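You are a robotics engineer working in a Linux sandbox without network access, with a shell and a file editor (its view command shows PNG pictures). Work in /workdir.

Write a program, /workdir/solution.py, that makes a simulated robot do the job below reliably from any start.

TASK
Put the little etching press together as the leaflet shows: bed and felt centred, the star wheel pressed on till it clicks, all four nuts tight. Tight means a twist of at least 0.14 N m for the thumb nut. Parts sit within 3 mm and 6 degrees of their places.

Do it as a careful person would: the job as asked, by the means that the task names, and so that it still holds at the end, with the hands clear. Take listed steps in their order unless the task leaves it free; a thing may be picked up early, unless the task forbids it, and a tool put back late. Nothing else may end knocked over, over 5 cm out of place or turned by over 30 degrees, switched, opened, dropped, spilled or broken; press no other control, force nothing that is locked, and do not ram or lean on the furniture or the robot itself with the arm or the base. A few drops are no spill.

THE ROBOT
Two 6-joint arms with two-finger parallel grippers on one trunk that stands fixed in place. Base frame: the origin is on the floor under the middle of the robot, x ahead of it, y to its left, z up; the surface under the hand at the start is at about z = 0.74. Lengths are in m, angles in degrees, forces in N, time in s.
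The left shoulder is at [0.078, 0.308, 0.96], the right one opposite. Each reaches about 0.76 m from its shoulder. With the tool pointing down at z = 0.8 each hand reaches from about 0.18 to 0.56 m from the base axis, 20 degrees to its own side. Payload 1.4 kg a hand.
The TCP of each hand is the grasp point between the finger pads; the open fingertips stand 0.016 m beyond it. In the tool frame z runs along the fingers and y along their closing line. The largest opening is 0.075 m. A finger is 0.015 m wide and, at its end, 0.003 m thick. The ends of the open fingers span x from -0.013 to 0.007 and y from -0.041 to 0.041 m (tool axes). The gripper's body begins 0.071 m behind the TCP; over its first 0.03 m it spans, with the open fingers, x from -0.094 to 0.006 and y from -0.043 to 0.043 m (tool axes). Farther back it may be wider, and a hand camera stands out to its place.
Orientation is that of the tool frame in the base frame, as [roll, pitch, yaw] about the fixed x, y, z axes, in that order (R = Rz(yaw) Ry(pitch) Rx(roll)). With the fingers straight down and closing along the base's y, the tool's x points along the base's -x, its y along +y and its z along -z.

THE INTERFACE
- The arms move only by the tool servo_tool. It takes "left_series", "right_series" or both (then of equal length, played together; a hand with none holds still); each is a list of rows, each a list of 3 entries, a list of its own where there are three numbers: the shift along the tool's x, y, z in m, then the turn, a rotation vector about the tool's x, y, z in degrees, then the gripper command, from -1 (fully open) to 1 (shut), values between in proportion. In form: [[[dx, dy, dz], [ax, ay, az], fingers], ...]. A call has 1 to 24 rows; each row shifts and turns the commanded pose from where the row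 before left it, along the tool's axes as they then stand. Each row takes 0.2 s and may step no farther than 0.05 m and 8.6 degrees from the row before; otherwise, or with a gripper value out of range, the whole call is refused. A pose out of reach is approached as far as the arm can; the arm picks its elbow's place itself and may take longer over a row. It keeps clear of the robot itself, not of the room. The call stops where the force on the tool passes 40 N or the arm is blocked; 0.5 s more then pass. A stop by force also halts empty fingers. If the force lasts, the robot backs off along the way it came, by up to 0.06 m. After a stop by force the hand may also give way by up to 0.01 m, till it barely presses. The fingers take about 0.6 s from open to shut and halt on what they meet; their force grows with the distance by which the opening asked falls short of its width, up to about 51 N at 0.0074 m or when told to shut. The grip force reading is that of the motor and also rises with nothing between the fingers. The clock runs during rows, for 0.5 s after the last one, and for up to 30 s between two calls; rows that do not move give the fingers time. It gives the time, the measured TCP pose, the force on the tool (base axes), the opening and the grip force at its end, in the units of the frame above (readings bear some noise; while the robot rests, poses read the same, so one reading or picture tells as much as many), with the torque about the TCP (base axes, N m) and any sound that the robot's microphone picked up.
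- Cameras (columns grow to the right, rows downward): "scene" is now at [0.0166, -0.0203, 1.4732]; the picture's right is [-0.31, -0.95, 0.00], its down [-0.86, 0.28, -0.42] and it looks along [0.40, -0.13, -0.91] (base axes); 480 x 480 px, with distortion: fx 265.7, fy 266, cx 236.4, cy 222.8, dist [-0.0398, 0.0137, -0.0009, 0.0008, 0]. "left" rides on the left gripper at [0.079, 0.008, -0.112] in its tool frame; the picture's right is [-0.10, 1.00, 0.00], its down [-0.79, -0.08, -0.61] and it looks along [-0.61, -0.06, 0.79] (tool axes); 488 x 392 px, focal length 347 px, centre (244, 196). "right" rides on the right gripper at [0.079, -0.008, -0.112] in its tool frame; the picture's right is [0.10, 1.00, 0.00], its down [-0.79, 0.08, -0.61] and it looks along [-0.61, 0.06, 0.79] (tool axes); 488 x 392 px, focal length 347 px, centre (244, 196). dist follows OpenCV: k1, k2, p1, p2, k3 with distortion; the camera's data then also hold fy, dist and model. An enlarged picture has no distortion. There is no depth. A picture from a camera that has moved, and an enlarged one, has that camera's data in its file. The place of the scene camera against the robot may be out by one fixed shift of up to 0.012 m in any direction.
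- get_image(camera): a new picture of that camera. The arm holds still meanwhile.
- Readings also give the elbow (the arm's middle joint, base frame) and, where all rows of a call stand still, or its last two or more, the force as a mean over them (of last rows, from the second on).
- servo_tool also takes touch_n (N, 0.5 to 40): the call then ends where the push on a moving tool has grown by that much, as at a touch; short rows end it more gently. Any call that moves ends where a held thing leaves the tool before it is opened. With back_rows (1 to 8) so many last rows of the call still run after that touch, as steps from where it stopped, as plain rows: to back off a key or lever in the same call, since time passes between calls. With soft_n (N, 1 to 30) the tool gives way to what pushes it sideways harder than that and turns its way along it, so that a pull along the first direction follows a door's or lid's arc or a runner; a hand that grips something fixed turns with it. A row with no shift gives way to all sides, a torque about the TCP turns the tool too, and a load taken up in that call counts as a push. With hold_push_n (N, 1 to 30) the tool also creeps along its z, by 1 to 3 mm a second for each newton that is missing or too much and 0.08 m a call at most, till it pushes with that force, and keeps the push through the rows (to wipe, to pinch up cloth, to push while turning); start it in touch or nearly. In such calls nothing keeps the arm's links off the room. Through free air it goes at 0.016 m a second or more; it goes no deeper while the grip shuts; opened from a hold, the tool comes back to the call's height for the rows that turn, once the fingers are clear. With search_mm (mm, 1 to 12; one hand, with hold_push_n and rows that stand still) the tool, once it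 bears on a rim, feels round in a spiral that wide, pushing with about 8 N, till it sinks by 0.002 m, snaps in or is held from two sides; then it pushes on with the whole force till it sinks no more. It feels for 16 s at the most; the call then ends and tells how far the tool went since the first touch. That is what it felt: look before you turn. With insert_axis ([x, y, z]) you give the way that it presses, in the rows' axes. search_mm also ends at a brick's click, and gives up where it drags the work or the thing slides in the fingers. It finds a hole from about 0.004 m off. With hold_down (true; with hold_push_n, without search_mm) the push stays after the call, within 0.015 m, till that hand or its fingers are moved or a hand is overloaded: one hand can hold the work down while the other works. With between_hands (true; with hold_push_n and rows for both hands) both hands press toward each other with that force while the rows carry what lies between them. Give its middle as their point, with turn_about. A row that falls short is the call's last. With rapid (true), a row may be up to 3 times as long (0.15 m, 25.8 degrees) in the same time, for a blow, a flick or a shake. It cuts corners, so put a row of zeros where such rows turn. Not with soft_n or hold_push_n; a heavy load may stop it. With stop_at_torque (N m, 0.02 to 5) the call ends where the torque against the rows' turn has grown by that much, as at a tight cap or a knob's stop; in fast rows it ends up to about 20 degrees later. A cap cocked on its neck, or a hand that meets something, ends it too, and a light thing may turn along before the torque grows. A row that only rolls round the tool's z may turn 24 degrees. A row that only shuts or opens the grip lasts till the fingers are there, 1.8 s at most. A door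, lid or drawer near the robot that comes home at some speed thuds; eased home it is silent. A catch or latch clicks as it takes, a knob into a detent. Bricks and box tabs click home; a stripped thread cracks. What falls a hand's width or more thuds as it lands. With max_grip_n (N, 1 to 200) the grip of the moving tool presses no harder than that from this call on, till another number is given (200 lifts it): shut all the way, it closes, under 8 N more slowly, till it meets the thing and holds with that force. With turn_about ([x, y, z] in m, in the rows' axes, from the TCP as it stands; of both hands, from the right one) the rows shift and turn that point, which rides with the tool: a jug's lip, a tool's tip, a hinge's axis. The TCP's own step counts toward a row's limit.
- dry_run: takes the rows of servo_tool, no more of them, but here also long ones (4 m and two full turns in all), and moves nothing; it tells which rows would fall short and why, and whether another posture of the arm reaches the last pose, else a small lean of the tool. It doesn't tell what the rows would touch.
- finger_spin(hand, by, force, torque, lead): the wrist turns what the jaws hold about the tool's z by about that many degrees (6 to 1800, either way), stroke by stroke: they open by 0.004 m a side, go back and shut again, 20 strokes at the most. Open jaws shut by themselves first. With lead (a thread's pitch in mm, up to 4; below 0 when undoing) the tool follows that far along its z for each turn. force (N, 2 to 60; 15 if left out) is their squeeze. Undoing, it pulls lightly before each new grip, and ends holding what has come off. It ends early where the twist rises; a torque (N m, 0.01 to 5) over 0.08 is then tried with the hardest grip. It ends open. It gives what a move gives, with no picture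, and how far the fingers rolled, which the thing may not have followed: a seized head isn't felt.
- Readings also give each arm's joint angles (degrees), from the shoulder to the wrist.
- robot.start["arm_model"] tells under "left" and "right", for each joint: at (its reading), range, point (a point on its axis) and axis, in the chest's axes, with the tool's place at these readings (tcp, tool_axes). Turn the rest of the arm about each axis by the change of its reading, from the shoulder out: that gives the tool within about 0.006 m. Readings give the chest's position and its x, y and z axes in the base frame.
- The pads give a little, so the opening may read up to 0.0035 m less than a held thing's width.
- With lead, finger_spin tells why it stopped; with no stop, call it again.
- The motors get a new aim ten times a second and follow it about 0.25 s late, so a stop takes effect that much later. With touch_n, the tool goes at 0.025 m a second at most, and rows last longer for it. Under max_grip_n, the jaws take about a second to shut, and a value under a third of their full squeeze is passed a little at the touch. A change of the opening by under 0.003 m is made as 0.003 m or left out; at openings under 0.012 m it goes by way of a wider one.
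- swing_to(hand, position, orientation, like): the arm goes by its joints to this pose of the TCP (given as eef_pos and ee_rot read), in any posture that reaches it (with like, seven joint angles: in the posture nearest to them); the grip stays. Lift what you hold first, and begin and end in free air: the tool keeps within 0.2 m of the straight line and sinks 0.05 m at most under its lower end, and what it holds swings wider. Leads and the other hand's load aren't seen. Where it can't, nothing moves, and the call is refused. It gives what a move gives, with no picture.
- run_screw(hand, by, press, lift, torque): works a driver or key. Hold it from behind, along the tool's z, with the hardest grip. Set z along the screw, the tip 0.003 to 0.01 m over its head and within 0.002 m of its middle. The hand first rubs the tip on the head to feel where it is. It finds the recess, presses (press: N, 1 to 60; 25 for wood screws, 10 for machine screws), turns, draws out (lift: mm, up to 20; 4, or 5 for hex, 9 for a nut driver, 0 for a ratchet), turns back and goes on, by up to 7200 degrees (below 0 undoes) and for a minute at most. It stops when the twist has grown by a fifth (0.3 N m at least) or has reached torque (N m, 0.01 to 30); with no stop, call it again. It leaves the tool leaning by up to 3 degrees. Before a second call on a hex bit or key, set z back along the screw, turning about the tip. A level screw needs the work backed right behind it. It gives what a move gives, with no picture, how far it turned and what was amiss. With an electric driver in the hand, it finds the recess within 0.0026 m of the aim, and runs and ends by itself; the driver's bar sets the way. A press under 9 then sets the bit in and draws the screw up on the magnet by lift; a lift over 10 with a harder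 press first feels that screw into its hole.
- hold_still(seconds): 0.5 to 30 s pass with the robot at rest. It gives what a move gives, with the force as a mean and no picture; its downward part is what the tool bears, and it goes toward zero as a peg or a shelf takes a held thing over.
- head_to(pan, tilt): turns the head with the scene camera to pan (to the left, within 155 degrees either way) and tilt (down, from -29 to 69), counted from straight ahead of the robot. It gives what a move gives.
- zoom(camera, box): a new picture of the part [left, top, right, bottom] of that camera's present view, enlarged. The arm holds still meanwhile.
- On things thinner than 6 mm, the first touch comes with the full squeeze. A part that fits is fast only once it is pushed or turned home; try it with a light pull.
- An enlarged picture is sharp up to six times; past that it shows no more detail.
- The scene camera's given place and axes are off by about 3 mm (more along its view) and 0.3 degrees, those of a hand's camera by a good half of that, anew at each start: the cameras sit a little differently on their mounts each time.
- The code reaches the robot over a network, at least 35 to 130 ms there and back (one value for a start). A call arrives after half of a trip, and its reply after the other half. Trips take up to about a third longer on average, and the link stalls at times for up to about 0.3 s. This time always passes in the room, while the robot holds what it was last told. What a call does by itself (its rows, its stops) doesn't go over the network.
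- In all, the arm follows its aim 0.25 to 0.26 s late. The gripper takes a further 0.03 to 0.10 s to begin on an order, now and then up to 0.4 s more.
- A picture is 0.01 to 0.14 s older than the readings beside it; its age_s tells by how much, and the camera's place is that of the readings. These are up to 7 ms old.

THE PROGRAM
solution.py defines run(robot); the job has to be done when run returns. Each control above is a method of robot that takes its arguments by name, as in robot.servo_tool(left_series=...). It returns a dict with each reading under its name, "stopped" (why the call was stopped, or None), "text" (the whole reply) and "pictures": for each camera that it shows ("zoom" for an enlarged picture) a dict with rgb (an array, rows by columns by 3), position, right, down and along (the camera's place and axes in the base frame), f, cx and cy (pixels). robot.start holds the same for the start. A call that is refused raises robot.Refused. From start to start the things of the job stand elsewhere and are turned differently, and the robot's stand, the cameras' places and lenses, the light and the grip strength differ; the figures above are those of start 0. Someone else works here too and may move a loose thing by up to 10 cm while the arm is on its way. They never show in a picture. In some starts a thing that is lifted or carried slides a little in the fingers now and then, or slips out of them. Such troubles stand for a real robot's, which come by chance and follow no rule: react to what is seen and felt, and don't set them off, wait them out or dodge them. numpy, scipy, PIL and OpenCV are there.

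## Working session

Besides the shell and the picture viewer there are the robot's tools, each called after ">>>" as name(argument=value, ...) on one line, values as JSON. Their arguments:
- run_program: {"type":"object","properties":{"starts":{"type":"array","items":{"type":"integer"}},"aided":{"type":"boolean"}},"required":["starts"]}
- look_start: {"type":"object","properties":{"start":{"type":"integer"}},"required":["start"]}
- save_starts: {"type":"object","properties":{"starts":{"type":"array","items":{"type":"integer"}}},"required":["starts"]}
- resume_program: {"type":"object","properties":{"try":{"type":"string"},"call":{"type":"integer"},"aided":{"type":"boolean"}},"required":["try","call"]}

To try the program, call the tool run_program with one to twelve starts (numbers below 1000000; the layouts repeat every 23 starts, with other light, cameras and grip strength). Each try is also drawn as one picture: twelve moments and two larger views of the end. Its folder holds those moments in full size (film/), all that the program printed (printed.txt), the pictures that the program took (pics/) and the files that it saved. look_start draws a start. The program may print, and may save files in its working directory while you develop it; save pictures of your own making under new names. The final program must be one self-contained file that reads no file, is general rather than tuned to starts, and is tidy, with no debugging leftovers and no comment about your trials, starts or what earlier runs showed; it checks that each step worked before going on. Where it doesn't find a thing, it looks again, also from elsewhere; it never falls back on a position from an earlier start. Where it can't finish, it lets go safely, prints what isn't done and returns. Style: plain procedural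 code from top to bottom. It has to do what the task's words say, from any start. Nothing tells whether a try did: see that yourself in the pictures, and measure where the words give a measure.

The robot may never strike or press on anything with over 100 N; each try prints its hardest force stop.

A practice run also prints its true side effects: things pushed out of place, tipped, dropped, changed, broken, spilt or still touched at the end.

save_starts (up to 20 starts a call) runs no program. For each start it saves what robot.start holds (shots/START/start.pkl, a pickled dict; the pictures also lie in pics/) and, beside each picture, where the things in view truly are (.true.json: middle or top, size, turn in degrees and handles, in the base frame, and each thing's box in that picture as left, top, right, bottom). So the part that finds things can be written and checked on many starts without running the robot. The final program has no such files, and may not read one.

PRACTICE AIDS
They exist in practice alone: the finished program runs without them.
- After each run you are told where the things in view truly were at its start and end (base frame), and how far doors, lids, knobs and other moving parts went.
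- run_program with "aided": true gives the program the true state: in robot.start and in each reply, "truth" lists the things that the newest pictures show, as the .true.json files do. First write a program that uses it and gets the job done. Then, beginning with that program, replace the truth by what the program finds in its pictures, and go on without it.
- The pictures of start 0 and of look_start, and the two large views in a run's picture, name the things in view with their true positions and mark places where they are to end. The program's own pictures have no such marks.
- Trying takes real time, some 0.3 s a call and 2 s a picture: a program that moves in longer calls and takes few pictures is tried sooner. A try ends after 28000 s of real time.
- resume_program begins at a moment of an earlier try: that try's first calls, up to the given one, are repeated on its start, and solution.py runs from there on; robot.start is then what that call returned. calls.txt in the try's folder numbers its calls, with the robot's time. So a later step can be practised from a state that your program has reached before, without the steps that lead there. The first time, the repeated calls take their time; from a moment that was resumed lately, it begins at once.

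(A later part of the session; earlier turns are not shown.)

```bash
cd /workdir; ls src dev; wc -l src/*; cat src/75*
```

```text
dev:
__pycache__
aid.py
all4.sh
basic.py
br.py
cal1.py
cal2.py
cal3.py
cal4.py
cal5.py
ck.py
col.py
col2.py
det.py
det2.py
geo1.py
geo2.py
ins.py
insp.py
jt.py
kin0.py
lay.py
lib.py
nuts.py
off.py
pfit.py
plan.py
plan2.py
plan3.py
plan4.py
rb.py
rb2.py
rv.py
seeat.py
show4.sh
solution_034.py
solution_035.py
solution_038.py
solution_039.py
st.py
stop.txt
t.py
t1.py
t10.py
t11.py
t12.py
t13.py
t2.py
t20.py
t21.py
t22.py
t29.py
t3.py
t32.py
t4.py
t5.py
t6.py
t7.py
t8.py
t9.py
tfb.py
trp.py
trunk2.py
trunk3.py
trunk4.py
trunk5.py
trunk6.py
vis0.py
x_base.py
x_cal.py
x_capture.py
x_dry.py
x_fine.py
x_go.py
x_inspect.py
x_nut.py
x_push.py
x_s1.py
x_s2.py
x_stiff.py
x_trunk.py

src:
10_geometry.py
20_parts.py
30_arm.py
40_filter.py
50_vision.py
55_find.py
60_motion.py
65_survey.py
70_grasp.py
72_stance.py
75_skills.py
80_base.py
85_seat.py
87_fasten.py
88_centre.py
90_job.py
   214 src/10_geometry.py
   116 src/20_parts.py
    66 src/30_arm.py
   185 src/40_filter.py
   293 src/50_vision.py
   379 src/55_find.py
   337 src/60_motion.py
   194 src/65_survey.py
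   257 src/70_grasp.py
   205 src/72_stance.py
   317 src/75_skills.py
   155 src/80_base.py
   302 src/85_seat.py
   242 src/87_fasten.py
   107 src/88_centre.py
    74 src/90_job.py
  3443 total


# ---------------------------------------------------------------- taking and letting go

SQUEEZE = dict(felt=6, nut=25)


def lifted(T, height):
    return shift(height * Z) @ T


def use(arm):
    """Get the other arm out of the way."""
    if not other(arm).load:
        park(other(arm))


def hover_above(arm, tool, opening, least=20):
    """The lowest pose so far over a pose of the tool that it, and what it holds, keeps well clear of everything."""
    heights = np.arange(0, 186, 5)
    poses, things = lifted(tool, heights[:, None]), obstacles(arm)
    room = clearance(gripper_shape(round(opening)), poses, things, 12)
    if arm.load:
        room = np.minimum(room, clearance(arm.load.shape, poses @ arm.load.T, things, 12))
    margins = leeway(arm, poses)
    in_reach = np.minimum.accumulate(margins) > min(1, margins[0] - 1)
    return poses[np.where(in_reach, room + 10 * heights.clip(max=least), -np.inf).argmax()]


def opening_for(arm, tool, width):
    """How wide to open at a pose of the tool, so as to be about as far from the part as from what is next to it."""
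    openings = np.minimum(width + np.array([6, 8, 11, 14, 18]), WIDEST).round().astype(int)
    things = obstacles(arm)
    rooms = [min(apart(gripper_shape(w), tool[None], shape, T, 9)[0] for shape, T in things) for w in openings]
    return openings[np.argmax(rooms)]


def note_bump(pick):
    """Remember where the fingertips were when a grasp failed."""
    world.bumps += list(fingertips(pick.arm.tool, pick.span).reshape(2, 2, 3).mean(0))


def come_down(arm, goal):
    """Bring the tool to a pose below it, feeling its way if that is far; False if it is held up."""
    height = spot(arm.tool)[2] - spot(goal)[2]
    if height > 10:
        steer(arm, lifted(goal, height), 1.5)
        if feel_toward(arm, goal, 8, 14):
            return False
    slide(arm, goal)
    return True


def back_off(part, pick):
    """Take the open fingers up from something that they have met on their way to a part."""
    note_bump(pick)
    slide(pick.arm, hover_above(pick.arm, pick.arm.tool, pick.arm.opening))
    loosen(part, six((3, 1), (2, 5)))
    return False


def reach_for(part, pick):
    """Bring the open fingers round a part; False if it is not where it was expected."""
    arm, planned = pick.arm, where(part)

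    def target():
        return (where(part) if part is world.base else nearest_twin(part.kind, where(part), planned)) @ pick.hold

    use(arm)
    opening = opening_for(arm, target(), pick.span)
    set_fingers(arm, opening)
    travel(arm, hover_above(arm, target(), opening))
    if part is not world.base:
        loosen(part, six((2, 1), (1, 2)))
    if not look(arm.camera, [part]):
        if not (go_to_see(arm, part) and look(arm.camera, [part])):
            part.found = part.seated
            search(zoom(arm.camera, np.zeros(2), arm.camera.size), [part], 0.66)
            world.phantoms.append(spot(planned))
            return False
        travel(arm, hover_above(arm, target(), opening))
    if not alike(part.kind, where(part), planned, 14, 12) or leeway(arm, target()) < 0:
        return False
    poses = shift(np.arange(8, spot(arm.tool)[2] - spot(target())[2] + 9, 2.)[:, None] * Z) @ target()
    room = clearance(gripper_shape(round(pick.width - 4)), poses, [(part.shape, where(part))], 5)
    over = 8 + 2 * (np.flatnonzero(room < 4).max(initial=-1) + 1)
    run_up = plan_run_up(arm, target(), Z)
    if not come_down(arm, lifted(target(), over + 14)):
        return back_off(part, pick)
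    arrive(arm, lifted(target(), over + 4), run_up)
    look(arm.camera, [part])
    for _ in range(3):
        if arrive(arm, lifted(target(), over - 2), run_up) < 1:
            break
    if feel_toward(arm, target(), 3):
        return back_off(part, pick)
    steer(arm, target(), 1.8, 1)
    pick.closing = (target() @ inverse(pick.hold) @ pick.square)[:3, 1]
    pick.middle = spot(target() @ inverse(pick.hold) @ pick.square, PINCH)
    return True


def grip(part, pick):
    """Take hold of a part; False if that did not work."""
    arm = pick.arm
    if not reach_for(part, pick):
        return False
    opening = arm.opening
    set_fingers(arm, 0, max_grip_n=SQUEEZE.get(part.kind, 200))
    if not -7 < arm.opening - pick.width < 3:
        note_bump(pick)
        set_fingers(arm, opening)
        slide(arm, hover_above(arm, arm.tool, opening))
        loosen(part, six((5, 1), (3, 10)))
        return False
    attach(part, arm)
    arm.load, arm.width, arm.gripped = part, pick.width, arm.opening
    if part is not world.base:
        middle = spot(inverse(arm.tool), pick.middle)
        part.T = shift(middle * [1, 0, 1]) @ turn(swing(arm.tool[:3, :3].T @ pick.closing, Y)) @ shift(-middle) @ part.T
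    loosen(part, np.array([0.8, 1.2, 0.8, 2, 2, 2]))
    return True


def let_go(arm, onto, spare=8):
    """Open the fingers a little; the part stays on the base or (None) in the room."""
    relax(arm)
    part, arm.load = arm.load, None
    attach(part, onto)
    loosen(part, six(1.5, 2))
    set_fingers(arm, min(arm.width + spare, WIDEST))


def withdraw(arm):
    """Take a hand up until it is well clear; empty fingers first go back along themselves where that is freer."""
    steps = np.arange(3, 31, 3)[:, None]
    up, back = (room_along(arm, solve(arm, shift(steps * way) @ arm.tool), 3, False).min() for way in (Z, -arm.tool[:3, 2]))
    if back > up + 1 and not arm.load:
        slide(arm, arm.tool @ shift(-25 * Z), 8)
    slide(arm, hover_above(arm, arm.tool, arm.opening, 30), 6 if arm.load else 8)


def take(part, pick):
    """Grip a part, lift it and see how it sits in the fingers; False if that did not work."""
    if not grip(part, pick):
        return False
    part.source = where(part)
    withdraw(pick.arm)
    unsettle(pick.arm)
    look(pick.arm.camera, [part])
    return True


def put_down(arm, T):
    """Set the load down on the table or a board, at about the pose T."""
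    part = arm.load
    travel(arm, lifted(T, 25) @ inverse(part.T))
    look(arm.camera, [part])
    T = nearest_twin(part.kind, T, where(part))
    slide(arm, lifted(T, 8) @ inverse(part.T))
    feel_toward(arm, lifted(T, -4) @ inverse(part.T), 2)
    let_go(arm, None)
    withdraw(arm)
    rest = lying(part.kind, fallen(part, where(part)))[0]
    racked = part.kind in RACKED and spot(where(part))[2] > spot(rest)[2] + 5 and over_board(rest)
    restart(part, where(part) if racked else rest, six((4, 2 if racked else 0.5), (2, 6)))
    part.found = bool(look(arm.camera, [part]))


def shunned_by_base():
    """The room round the base, as shapes and poses, in which nothing is to be put down."""
    return [(make_shape([box(-135, 135, -125, 85, 0, 150)], 50), where(world.base))]


def set_aside(part, shunned, B, most=np.inf):
    """Try to move a loose part to a free place from which it can best be taken to the base at B.

    False if there is no way to do so that costs less than most.
    """
    places = free_places(part, shunned)
    if not len(places):
        return False
    part.dead_ends.append(where(part))
    onward = onward_costs(part, places, B)
    best = Record(cost=most, pick=None)
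    for pick in detour_picks(part, places, onward)[:16]:
        plan = place_plan(pick.arm, part, pick.square, pick.width, places, onward) if pick.cost < best.cost - 3 else None
        if plan and max(pick.cost, pick.own + plan.cost) < best.cost:
            best = Record(cost=max(pick.cost, pick.own + plan.cost), pick=pick)
    if best.pick and take(part, best.pick):
        put_away(best.pick.arm, places, onward)
    return bool(best.pick)


def put_away(arm, places, onward):
    """Put the load down at the best of the places, or else where it came from."""
    plan = place_plan(arm, arm.load, inverse(arm.load.T), arm.width, places, onward)
    put_down(arm, plan.T if plan else arm.load.source)


def stow(arm):
    """Put the load down where it can best be taken up again."""
    places = free_places(arm.load, shunned_by_base())
    if not len(places):
        return put_down(arm, arm.load.source)
    put_away(arm, places, onward_costs(arm.load, places, where(world.base)))


def loose_parts():
    return [part for part in world.parts[1:] if part.found and part.on is None]


def take_costs(part, places):
    """The cost of reaching a part at each of the places, whatever lies around it."""
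    index = np.arange(len(grasps(part.kind).costs))
    return np.min([lying_costs(arm, part.kind, places, index).min(1) for arm in world.arms], axis=0)


def descent(opening, tools):
    """The gripper's shape, and its poses on the way down to these."""
    return gripper_shape(round(opening)), np.concatenate([lifted(tools, height) for height in (0, 15, 35)])


def open_picks(part, B):
    """Ways to take a part, best straight to its seat, if no other loose ones lay around; each with the room that it needs."""
    T, found = where(part), []
    for arm in world.arms:
        for costs in (seat_costs(arm, part.kind, open_seats(part.kind)[0], B), NO_WAY + grasps(part.kind).costs):
            found += picks(arm, part, T, costs, 60, loose_parts())
    return [Record(cost=pick.cost, room=[descent(pick.span + 7, T @ pick.hold[None])]) for pick in found]


def hooks(part):
    """Ways to swing an end of a long, flat part nearer with the shut fingers behind it, each with the room that it needs."""
    T, found = where(part), []
    level = inverse(T) @ shift(spot(T)) @ turn(Z, yaw_of(T))
    corners = apply(inverse(level), part.shape.corners)
    half, floor = corners.max(0), ground(spot(T)[None])[0] - spot(T)[2]
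    finger_room = make_shape([box(-22, 22, -half[1] - 14, half[1] + 14, -half[2], half[2])], 20)
    for end, side, angle in itertools.product(SIGNS, SIGNS, (27, 36, 45)):
        pivot = shift(-0.55 * end * half[0] * X)
        path = level @ pivot @ turn(Z, -end * side * np.linspace(0, angle, angle // 2)) @ inverse(pivot)
        swings = path @ inverse(level)
        likely = T @ swings[-3:-2]
        nearer = spot(T)[0] - spot(likely[0])[0]
        if nearer <= 0:
            continue
        cost = min(onward_costs(part, likely, where(world.base))[0], 20 + take_costs(part, likely)[0]) + angle / 8 - nearer / 20
        room = [(part.shape, T @ swings[::-3]), (finger_room, T @ path[-1:] @ shift(end * (half[0] - 22) * X))]
        edge = corners[side * corners[:, 1] > half[1] - 1, 2].max()
        low = max(min(half[2] - 6.5, edge - 3), floor + 1.5)
        for arm, lean, roll in itertools.product(world.arms, range(10, 51, 10), (0, 90, -90)):
            tip = [end * (half[0] - 14), side * (half[1] + 2.5 + (edge - low) * np.tan(lean * RAD)), low]
            tools = path @ shift(tip) @ pointing(90 * side, lean) @ shift([-3 if roll else -7, 0, -16]) @ turn(Z, roll)
            reach = reach_cost(arm, T @ tools, [25 * Z]).max()
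            if reach < np.inf and clearance(gripper_shape(0), T @ tools[::2], obstacles(arm, loose_parts())).min() > 0.3:
                found.append(Record(arm=arm, tools=tools, swing=swings[-1], room=room + [descent(0, T @ tools[::4])],
                                    cost=cost + reach + lean / 20 + 4 * bool(roll)))
    return found


def draw_nearer(part, hook):
    """Swing a flat part that is out of reach toward the robot, unless it is not where it was expected."""
    arm, planned = hook.arm, where(part)
    use(arm)
    set_fingers(arm, 0, max_grip_n=15)
    travel(arm, lifted(planned @ hook.tools[0], 25))
    for height in (14, 8):
        loosen(part, six((2, 1), (1, 2)))
        part.found = bool(look(arm.camera, [part]))
        if not part.found or not alike(part.kind, where(part), planned, 14, 12):
            return
        T = nearest_twin(part.kind, where(part), planned)
        steer(arm, lifted(T @ hook.tools[0], height))
    feel_toward(arm, T @ hook.tools[0], 3)
    follow(arm, T @ hook.tools[1:], touch_n=14)
    withdraw(arm)
    restart(part, T @ hook.swing, six(10, 10))
    part.found = False


def lying_in(room):
    """The loose parts that lie in a room, which is given as shapes with their poses."""
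    return [part for part in loose_parts() if any(apart(shape, poses, part.shape, where(part), 5).min() < 3 for shape, poses in room)]


def work_free(part, shunned, B, waiting):
    """Set a part aside, or draw it nearer, or do so to one that hinders this and is not waiting; False if nothing works."""
    far = part.kind in RAISED and take_costs(part, where(part)[None])[0] > 4
    if set_aside(part, shunned, B, 55 if far else NO_WAY):
        return True
    plans, tried = hooks(part) if far else open_picks(part, B), list(waiting)
    for plan in plans:
        plan.hinderers = [neighbour for neighbour in lying_in(plan.room) if neighbour is not part]
        plan.cost += sum(30 if neighbour in waiting else 10 for neighbour in plan.hinderers)
    plans.sort(key=lambda plan: plan.cost)
    for plan in itertools.takewhile(lambda plan: plan.hinderers, plans):
        for neighbour in plan.hinderers:
            if neighbour not in tried and len(waiting) < 2:
                tried.append(neighbour)
                if work_free(neighbour, shunned + [(shape, T) for shape, poses in plan.room for T in poses], B, waiting + [part]):
                    return True
    free = [plan for plan in plans if far and not plan.hinderers]
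    if not free and set_aside(part, shunned, B):
        return True
    if far and plans:
        draw_nearer(part, (free or plans)[0])
    return far and bool(plans)


def get_at(parts, shunned, B):
    """Do the next thing toward setting one of some parts aside; if there is none, have them looked for anew."""
    if not any(work_free(part, shunned, B, []) for part in parts):
        world.phantoms += [spot(where(part)) for part in parts if part.doubtful]
        for part in parts:
            part.found = False
        raise Trouble(f'no way to take the {parts[0].kind}')
```

```bash
cd /workdir; cat src/85* src/65*
```

```text
# ---------------------------------------------------------------- bringing parts to their seats

def true_seat(kind, seat):
    """A seat, shifted sideways as far as the parts that form it are seen to be off their own places."""
    offsets = []
    for host in mounted():
        if (kind, host.kind) == ('felt', 'bed'):
            return shift(spot(host.T) * X) @ seat
        if (kind, host.kind) == ('wheel', 'drive'):
            offsets.append(spot(host.T, -70 * Y) - spot(SEATS['drive'][0], -70 * Y))
        elif kind in ('drive', 'top', 'block') and host.kind == 'cheek' and spot(host.T)[1] * spot(seat)[1] > -500:
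            offsets.append(spot(host.T, 112 * Z) - spot(SEATS['cheek'][host.number], 112 * Z))
    return shift(np.mean(offsets or [0 * Z], axis=0).clip(-1.5, 1.5) * (way_out(kind) == 0)) @ seat


def seat_miss(part, seat):
    """The step from where a part is to its seat, in the base's axes."""
    T, seat = inverse(where(world.base)) @ where(part), true_seat(part.kind, seat)
    miss = between(nearest_twin(part.kind, T, seat), seat)
    if part.kind in ROLLERS + ('nut', 'wheel'):
        miss[5 if part.kind == 'nut' else 4] = 0
    return miss


def height_over(part, seat):
    return -seat_miss(part, seat)[:3] @ way_out(part.kind)


def off_line(part, seat):
    """How far a part is to the side of the line along which it goes to its seat."""
    return norm(np.cross(seat_miss(part, seat)[:3], way_out(part.kind)))


def over_seat(arm, seat, height):
    """The pose of the tool that holds its load so far out from a seat."""
    kind = arm.load.kind
    return where(world.base) @ shift(height * way_out(kind)) @ true_seat(kind, seat) @ inverse(arm.load.T)


def measure(part, seat, cameras):
    """Look at a part, its seat and the press around that; say whether the part was seen."""
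    points = np.concatenate([apply(T, part.shape.corners) for T in (where(part), where(world.base) @ seat)])
    kinds = ('cheek', 'drive', 'bridge') + LAYERS * (part.kind in LAYERS)
    near = [neighbour for neighbour in mounted() if neighbour is not part and neighbour.kind in kinds]
    seen = [body for camera in cameras for body in look(camera, [world.base] + near + [part], points, 25)]
    if world.base not in seen and world.base.last.amount > 60 and seek_base(surroundings([where(world.base)])):
        raise Trouble('the base has been moved')
    return part in seen


def best_view(arm, part):
    """A free pose of the tool from which its camera sees most of a part, or of both ends of the bed or the felt."""
    ends = np.abs(part.shape.probes[:, 0]) > part.shape.high[0] - 1
    points, views = apply(where(part), part.shape.probes[ends | (part.kind not in LAYERS)]), []
    things = [(shape, T, 0.5) for shape, T in obstacles(arm, [part])]
    for aside, pitch in itertools.product((0, -45, 45), (-20, 5, 30)):
        try:
            tool = vantage(arm, points.mean(0), 200 + part.shape.radius, aside, pitch)
        except Trouble:
            continue
        C = tool @ arm.camera.T
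        uv = pixels(arm.camera, apply(inverse(C), points))
        seen = in_sight(points, spot(C), things + [(gripper_shape(round(arm.opening), False), tool, 0)])
        seen &= ((uv > 8) & (uv < arm.camera.size - 8)).all(1)
        views.append((seen.mean() - norm(spot(tool) - points.mean(0)) / 2000, tool))
    return max(views, key=lambda view: view[0])[1] if views else None


def second_look(arm, part, seat):
    """Have an empty hand look at a part and its seat from the side; say whether the part was seen."""
    tool = best_view(arm, part)
    if tool is None:
        return False
    travel(arm, tool)
    seen = measure(part, seat, [arm.camera])
    park(arm)
    return seen


def line_up(arm, seat, aside, height):
    """Bring the load, by sight, to so far out from a seat that is moved by aside."""
    part = arm.load
    run_up = plan_run_up(arm, arm.tool, where(world.base)[:3, :3] @ way_out(part.kind))
    arrive(arm, over_seat(arm, aside @ seat, height + 6), run_up)
    measure(part, seat, [arm.camera, world.scene])
    for attempt in range(5):
        arrive(arm, over_seat(arm, aside @ seat, height), run_up)
        if not attempt:
            measure(part, seat, [arm.camera, world.scene])
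        if off_line(part, aside @ seat) < 0.6 + 0.15 * attempt and abs(height_over(part, seat) - height) < 2.5:
            return


def push_in(arm, push, **options):
    """Push the load toward its seat with a force."""
    axis = arm.tool[:3, :3].T @ where(world.base)[:3, :3] @ -way_out(arm.load.kind)
    return servo([(arm, [arm.aim] * 10)], hold_push_n=push, insert_axis=axis.tolist(), **options)


def after_contact(arm, seat):
    """See how far out from its seat the load is, now that it may have been pushed about."""
    unsettle(arm)
    loosen(arm.load, six(0.3, 0.5))
    measure(arm.load, seat, [arm.camera, world.scene])
    return height_over(arm.load, seat)


def slanted(seat, side, over, share=1.0):
    """The move that lowers the end of a roller on one side (1, -1 or 0 for neither) and shifts it so far to that side."""
    return shift(spot(seat) + over * side * Y) @ turn(X, -6 * share * side) @ shift(-spot(seat))


def tuck_poses(arm, plan, aside, side):
    """The way of a roller into its narrow gap: low end first, then against that side so that the high end clears."""
    stages = [(-1.3, -4.5, 1), (4, -4.5, 1), (3.5, -8, 0.85), (1.5, -12, 0.3), (0, -15, 0)]
    return [over_seat(arm, aside @ slanted(plan.seat, side, over, share) @ plan.seat, max(ENTRY[arm.load.kind] + height, plan.drop))
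            for over, height, share in stages]


def low_sides(arm, plan):
    """The sides on which the end of a roller can go in first, the better one first."""
    def room(side):
        tools = np.array(tuck_poses(arm, plan, np.eye(4), side))
        return min(leeway(arm, tools).min(), leeway(arm, lifted(tools[0], 18)), room_along(arm, solve(arm, tools), 9, False).min())

    return sorted((side for side in SIGNS if room(side) > 1.5), key=room, reverse=True) or [0]


def enter(arm, plan, aside, side):
    """Line the load up and bring it a short way into the press; False if it is caught there."""
    part, entry = arm.load, ENTRY[arm.load.kind]
    if part.kind not in ROLLERS:
        line_up(arm, plan.seat, aside, entry + 3.5)
        return not feel_toward(arm, over_seat(arm, aside @ plan.seat, max(entry - 13, plan.drop or -2.5)), 1.6)
    line_up(arm, plan.seat, aside @ slanted(plan.seat, side, -1.3), entry + 6)
    creep(arm, tuck_poses(arm, plan, aside, side))
    return after_contact(arm, plan.seat) < max(entry - 9, plan.drop + 1.5) and abs(seat_miss(part, plan.seat)[3]) < 4.5


def lower(arm, plan, aside, side, searching):
    """Move the load on until it is near enough to its seat to be let go; False if it gets stuck."""
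    kind, end = arm.load.kind, plan.drop or -2.5
    stuck = not enter(arm, plan, aside, side)
    if stuck and kind in ROLLERS:
        return False
    if not stuck and ENTRY[kind] - 13 > end:
        stuck = feel_toward(arm, over_seat(arm, plan.seat, end), 5, 14)
    reached = np.inf
    while (height := after_contact(arm, plan.seat)) > plan.drop + (2 if stuck else 2.5 if kind == 'block' else 3.5):
        if height > reached - 2:
            return False
        reached = height
        if stuck and (height > ENTRY[kind] - 5 or kind == 'block'):
            if not searching or off_line(arm.load, plan.seat) > 4 or norm(seat_miss(arm.load, plan.seat)[3:]) > 8:
                return False
            push_in(arm, 8, search_mm=7)
            if off_line(arm.load, plan.seat) > 7:
                return False
        stuck = feel_toward(arm, over_seat(arm, plan.seat, end), 3, 14)
    return True


def lay_true(arm, plan):
    """Lift the bed or the felt a little and lay it down anew, until it is in the middle."""
    aside = np.zeros(3)
    for count in range(5):
        if norm(seat_miss(arm.load, plan.seat)[:2] * [0.6, 1]) < 0.8 + 0.1 * count:
            return
        seat = shift(aside) @ plan.seat
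        creep(arm, [lifted(arm.tool, 7), over_seat(arm, seat, plan.drop + 9), over_seat(arm, seat, plan.drop or -0.5)])
        after_contact(arm, plan.seat)
        aside += seat_miss(arm.load, plan.seat)[:3] * [0.7, 0.5, 0]


def insert(arm, plan):
    """Bring the load into its seat, after each failure a little to another side; return the plan that worked."""
    part, entry, out = arm.load, ENTRY[arm.load.kind], way_out(arm.load.kind)
    near, far = circle(0 * Z, out, 1.3, 5)[0][[0, 2, 4, 1, 3]], circle(0 * Z, out, 2.2, 6)[0][[0, 3, 1, 4, 2, 5]]
    unseen = 0
    for attempt, aside in enumerate([0 * Z] * (1 + (part.kind in ROLLERS + ('wheel',))) + [*near, 0 * Z, *far]):
        travel(arm, over_seat(arm, plan.seat, entry + 18))
        seen = measure(part, plan.seat, [arm.camera])
        if attempt in (1, 7) or not seen:
            seen |= second_look(other(arm), part, plan.seat)
        unseen = 0 if seen else unseen + 1
        if unseen > 1:
            raise Trouble(f'the {part.kind} is not seen in the fingers')
        sides = low_sides(arm, plan) if part.kind in ROLLERS else [0]
        searching = attempt >= dict(wheel=2, block=2).get(part.kind, 7)
        if lower(arm, plan, shift(aside), sides[attempt % len(sides)], searching):
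            if part.kind != 'nut' or start_thread(arm, plan.number):
                return plan
        slide(arm, over_seat(arm, plan.seat, entry + 10), 5)
        unsettle(arm)
        plan = seat_plan(arm, part, plan.number, inverse(part.T), arm.width)
        if not plan:
            raise Trouble(f'the {part.kind} has turned too far in the fingers')
    raise Trouble(f'the {part.kind} does not go in')


def sits(part, number):
    """Whether a part is in a seat; a nut, the wheel, the bed or the felt may have some way to go, and a roller has play."""
    seat = SEATS[part.kind][number]
    miss, height = seat_miss(part, seat), height_over(part, seat)
    deep = abs(height) < 2.5 or 0 < height < dict(nut=12, wheel=7).get(part.kind, 0)
    aside = norm(miss[:2] * [1, 0.6]) if part.kind in ROLLERS else \
        norm(miss[:2] * [0.2, 1]) if part.kind in LAYERS else off_line(part, seat)
    play = 5 if part.kind == 'nut' and height < 5 else 2.2
    return deep and aside < play and norm(miss[3:]) < dict(bridge=9, nut=9, wheel=6).get(part.kind, 4)


def note_seated(part, number):
    """Note that a part sits in a seat: a roller can then be off only along its shaft, and the felt rides on the bed."""
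    attach(part, world.base)
    part.seated, part.number = True, number
    B, seat = where(world.base), SEATS[part.kind][number]
    miss = seat_miss(part, seat)
    if part.kind in ROLLERS:
        restart(part, B @ nudge(part.T, miss * [1, 0, 1, 1, 0, 1]), ROLLER_PLAY, world.base)
    if part.kind in LAYERS:
        holder = parts_of('bed')[0] if part.kind == 'felt' else world.base
        restart(part, B @ nudge(true_seat(part.kind, seat), -miss * [1, 1, 0, 0, 0, 1]), LAYER_PLAY, holder)


def unseat(part):
    attach(part, None)
    part.seated, part.number, part.twists, part.tight = False, None, [], False


def release(arm, plan):
    """Let go of a part at its seat and check that it sits there."""
    part = arm.load
    let_go(arm, world.base)
    withdraw(arm)
    seat = lifted(plan.seat, ENTRY['nut'] - 0.5) if part.kind == 'nut' else plan.seat
    for again in (False, True):
        restart(part, where(world.base) @ seat, LAYER_PLAY if part.kind in LAYERS else six(1.5, 2), world.base)
        part.found = second_look(arm, part, seat) if again else measure(part, seat, [arm.camera, world.scene])
        if part.kind == 'wheel' and world.clicked:
            part.T, part.found = nudge(part.T, seat_miss(part, seat)), True
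        if part.found and sits(part, plan.number):
            return note_seated(part, plan.number)
    unseat(part)
    raise Trouble(f'the {part.kind} does not sit right')


def fetch(loose, number):
    """Take one of some loose parts such that it can go to a seat; return the arm and the plan, or None for now."""
    options = [(pick, part) for part in loose for pick in direct_picks(part, number, where(part))[:6]]
    best = Record(cost=np.inf)
    for pick, part in sorted(options, key=lambda option: option[0].cost):
        plan = seat_plan(pick.arm, part, number, pick.square, pick.width) if pick.cost < best.cost - 2 else None
        if plan and max(pick.cost, pick.own + plan.cost) < best.cost:
            best = Record(cost=max(pick.cost, pick.own + plan.cost), pick=pick, part=part)
    if best.cost == np.inf:
        return get_at(loose, shunned_by_base(), where(world.base))
    if take(best.part, best.pick):
        plan = seat_plan(best.pick.arm, best.part, number, inverse(best.part.T), best.pick.width)
        return (best.pick.arm, plan) if plan else stow(best.pick.arm)


def advance(kind):
    """Do the next thing that brings a part of a kind nearer to its seat."""
    find_missing()
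    loose = [part for part in loose_parts() if part.kind == kind]
    if not loose:
        for part in parts_of(kind):
            part.sought = False
        world.phantoms = []
        raise Trouble(f'a {kind} is not to be found')
    for part, number in itertools.product(loose, open_seats(kind)):
        if sits(part, number):
            return note_seated(part, number)
    strays = blockers(where(world.base)[None], kind == 'wheel')
    if strays and strays[0].kind != kind:
        return get_at(strays[:1], shunned_by_base(), where(world.base))
    number = open_seats(kind)[0]
    fetched = fetch(strays[:1] or loose, number)
    if fetched:
        arm, plan = fetched
        world.clicked &= kind != 'wheel'
        plan = insert(arm, plan)
        if kind in LAYERS:
            lay_true(arm, plan)
        if kind == 'wheel':
            attempt(press_home, arm, plan.seat, tries=1)
        release(arm, plan)


def mount(kind):
    """Bring all parts of a kind to their seats."""
    for _ in range(5 * len(SEATS[kind]) + 5):
        if open_seats(kind):
            advance(kind)
    if open_seats(kind):
        raise Trouble(f'no headway with the {kind}')
    if kind == 'wheel' and not world.clicked:
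        press_again(parts_of('wheel')[0])
        if not world.clicked:
            raise Trouble('the wheel does not click')


# ---------------------------------------------------------------- getting to know the place

# A hand's camera sees best this far above its axis, clear of the fingers.
ABOVE_FINGERS = 13


def parts_of(kind):
    return [part for part in world.parts if part.kind == kind]


def list_parts():
    for kind in LOOKS:
        for _ in SEATS.get(kind, [None]):
            world.parts.append(add_body(np.eye(4), six(1, 1), kind=kind, shape=SHAPES[kind], found=False,
                                        sought=False, doubtful=False, dead_ends=[], seated=False, number=None,
                                        twists=[], drags=[], tight=False))
    world.base = world.parts[0]


def overview():
    """A sharp view from the head of all that the arms can reach."""
    return panorama(np.array(list(itertools.product(range(230, 811, 29), range(-640, 621, 30), (740, 860))), float))


def survey():
    """Find the table, the parts and whatever else stands about."""
    world.fixtures, world.red = [], np.zeros((2, 2))
    for part in world.parts:
        part.found = False
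    for arm in world.arms:
        park(arm)
    view = world.overview = overview()
    map_table(view)
    search(view, world.parts[:3])
    if not world.base.found:
        raise Trouble('the base is not to be found')
    map_clutter(view, 'white grey black', 25000)
    search(view, world.parts)
    map_clutter(view, 'blue red brown brass grey white black', 5000)
    note_red_mark(view)
    world.racks = [(part.shape, where(part)) for part in world.parts if part.found and part.kind in RACKED]


def note_red_mark(view):
    """Count the red and all visible pixels at the two places where the base's mark may be."""
    T, C = where(world.base), where(view.camera)
    for count, side in zip(world.red, (-1, 1)):
        points = apply(T, np.array([[x, side * 51, z] for x in range(-24, 25, 3) for z in (5, 6.5, 8)]))
        facing = side * T[:3, 1] @ unit(spot(C) - points[0])
        uv = pixels(view, apply(inverse(C), points)).astype(int)
        seen = in_sight(points, spot(C), screens(world.base, view)) & ((uv >= 0) & (uv < view.size)).all(1)
        count += max(facing - 0.1, 0) * np.array([tinted(view, 'red brown')[uv[seen, 1], uv[seen, 0]].sum(), seen.sum()])


def settle_red_side():
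    """Turn the base's frame so that its red mark is on the side of -y; say whether that is certain."""
    votes = 3 * world.red[:, 0] - world.red[:, 1]
    if votes[1] > votes[0]:
        world.base.T, world.red = world.base.T @ turn(Z, 180), world.red[::-1].copy()
    return abs(votes[0] - votes[1]) > 8


def heading_to(arm, point):
    way = point - SHOULDER * [1, arm.side, 1]
    return np.arctan2(way[..., 1], way[..., 0]) / RAD


def vantage(arm, point, distance, aside=0.0, pitch=0.0, room=25):
    """A free pose of the tool whose camera looks at a point, as near as can be to the distance and turn asked."""
    changes = np.array(list(itertools.product((0, 30, 60, 100, 150), range(-60, 61, 15), range(-50, 51, 10))), float)
    changes = changes[np.argsort(norm(changes * [0.4, 0.6, 1]))]
    tools = pointing(heading_to(arm, point) + aside + changes[:, 1], pitch + changes[:, 2])
    cameras = tools @ arm.camera.T @ turn(X, ABOVE_FINGERS)
    tools = shift(point - (distance + changes[:, :1]) * cameras[:, :3, 2] - spot(cameras)) @ tools
    tools = tools[leeway(arm, tools) > 6][:150]
    free = np.flatnonzero(room_along(arm, solve(arm, tools), room + 1) > room) if len(tools) else []
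    if not len(free):
        raise Trouble(f'no place for the {arm.name} hand to look from')
    return tools[free[0]]


def calibrate(arm):
    """Learn an arm's errors by looking at the base and at the parts around it from several sides."""
    good = 0
    for distance, aside, pitch in ((330, 0, 0), (260, 45, 15), (260, -45, -10), (300, 20, 25), (300, -20, 10)):
        travel(arm, vantage(arm, spot(where(world.base), 60 * Z), distance, aside, pitch, 30 if good else 60))
        view = world.view = zoom(arm.camera, np.zeros(2), arm.camera.size)
        if sight(world.base, view):
            good += 1
            note_red_mark(view)
            for part in world.parts[1:]:
                if part.found and try_fit(part, view).amount > 60:
                    sight(part, view, 0.62)
        if good == 3:
            return
    raise Trouble(f'the {arm.name} hand does not see the base')


def missing():
    return [part for part in world.parts if not part.found]


def surroundings(poses):
    """A sharp view from the head of what lies around some poses."""
    around = np.array(list(itertools.product(range(-156, 157, 26), range(-156, 157, 26), (TABLE, TABLE + 120))), float)
    return panorama(np.concatenate([around + spot(T) * [1, 1, 0] for T in poses]))


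def seek_base(view):
    """See whether the press has been pushed to another place nearby; if so, take that."""
    found = follow_base(view) or follow_base(view, 40, range(-30, 31, 6))
    if found:
        follow_base(view)
    return found


def review(view):
    """Check that the loose parts in a view are where they are thought to be, and search it for the lost ones."""
    if view.camera is world.scene:
        seek_base(view)
    for part in world.parts[bool(mounted()):]:
        if part.found and part.on is None:
            whole = edge_samples(part.shape, where(part), view, where(view.camera), []).weights.sum()
            if whole > 30 and not sight(part, view) and part.last.amount > 0.6 * whole and in_view(part, view):
                part.found = False
    search_seats(view)
    search(view, world.parts)
    search(view, world.parts, 0.64, True)


def search_seats(view):
    """Look whether a lost part that is due next has fallen onto its place on the press, or part of the way there."""
    due = [kind for kind in SEATS if open_seats(kind)][:1]
    for part in [part for part in missing() if part.kind in due and world.base.found]:
        spins = turn(Z, np.arange(0, 90, 15) if part.kind == 'wheel' else [0])
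        heights = shift(np.arange(0, ENTRY[part.kind] + 3, 6)[:, None] * way_out(part.kind))
        poses = np.concatenate([where(world.base) @ heights @ SEATS[part.kind][number] @ spin
                                for number in open_seats(part.kind) for spin in spins])
        things, best = screens(part, view), (0.6, None)
        for T in poses:
            taken = any(twin.found and alike(part.kind, where(twin), T, 9, 180) for twin in parts_of(part.kind))
            found = NOTHING if taken else fit(part.shape, T, np.diag(six(2, 3) ** 2), view, things, 1)
            if found.amount > 25 and found.score > best[0]:
                best = max(best, (found.score * np.sqrt(min(1, colour_share(part, found.T, view) / 0.7)), found.T),
                           key=lambda pair: pair[0])
        if best[1] is not None:
            restart(part, best[1], six(2, 3))
            part.found, part.sought = sight(part, view), False


def in_view(part, view):
    uv = pixels(view, apply(inverse(where(view.camera)) @ where(part), part.shape.corners))
    return ((uv > 0) & (uv < view.size)).all() and view.rgb[uv[:, 1].astype(int), uv[:, 0].astype(int)].max(1).all()


def find_missing():
    """Look for newly lost parts: from the head where they last were, then everywhere, then with the hands."""
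    def lost():
        return [part for part in missing() if not part.sought]

    if not lost():
        return
    for arm in world.arms:
        park(arm)
    poses = [where(part) for part in lost() if where(part)[2, 3] > 0]
    if poses:
        review(surroundings(poses))
    if lost():
        review(overview())
    places = [spot(T) for T in poses + [where(board) for board in world.boards]]
    places += [spot(where(world.base), x * X) for x in (60, -60)]
    for aside, place in itertools.product((0, 50, -50), places):
        for arm in sorted(world.arms, key=lambda arm: -arm.side * place[1]):
            if lost() and not arm.load:
                try:
                    travel(arm, vantage(arm, np.r_[place[:2], TABLE], 300, aside, -10, 40))
                except Trouble:
                    continue
                review(zoom(arm.camera, np.zeros(2), arm.camera.size))
                park(arm)
    for part in missing():
        part.sought = True


def get_ready():
    """Find everything, and learn the errors of both arms."""
    survey()
    for arm in world.arms:
        use(arm)
        calibrate(arm)
    settle_red_side()
    map_table(world.overview)
```

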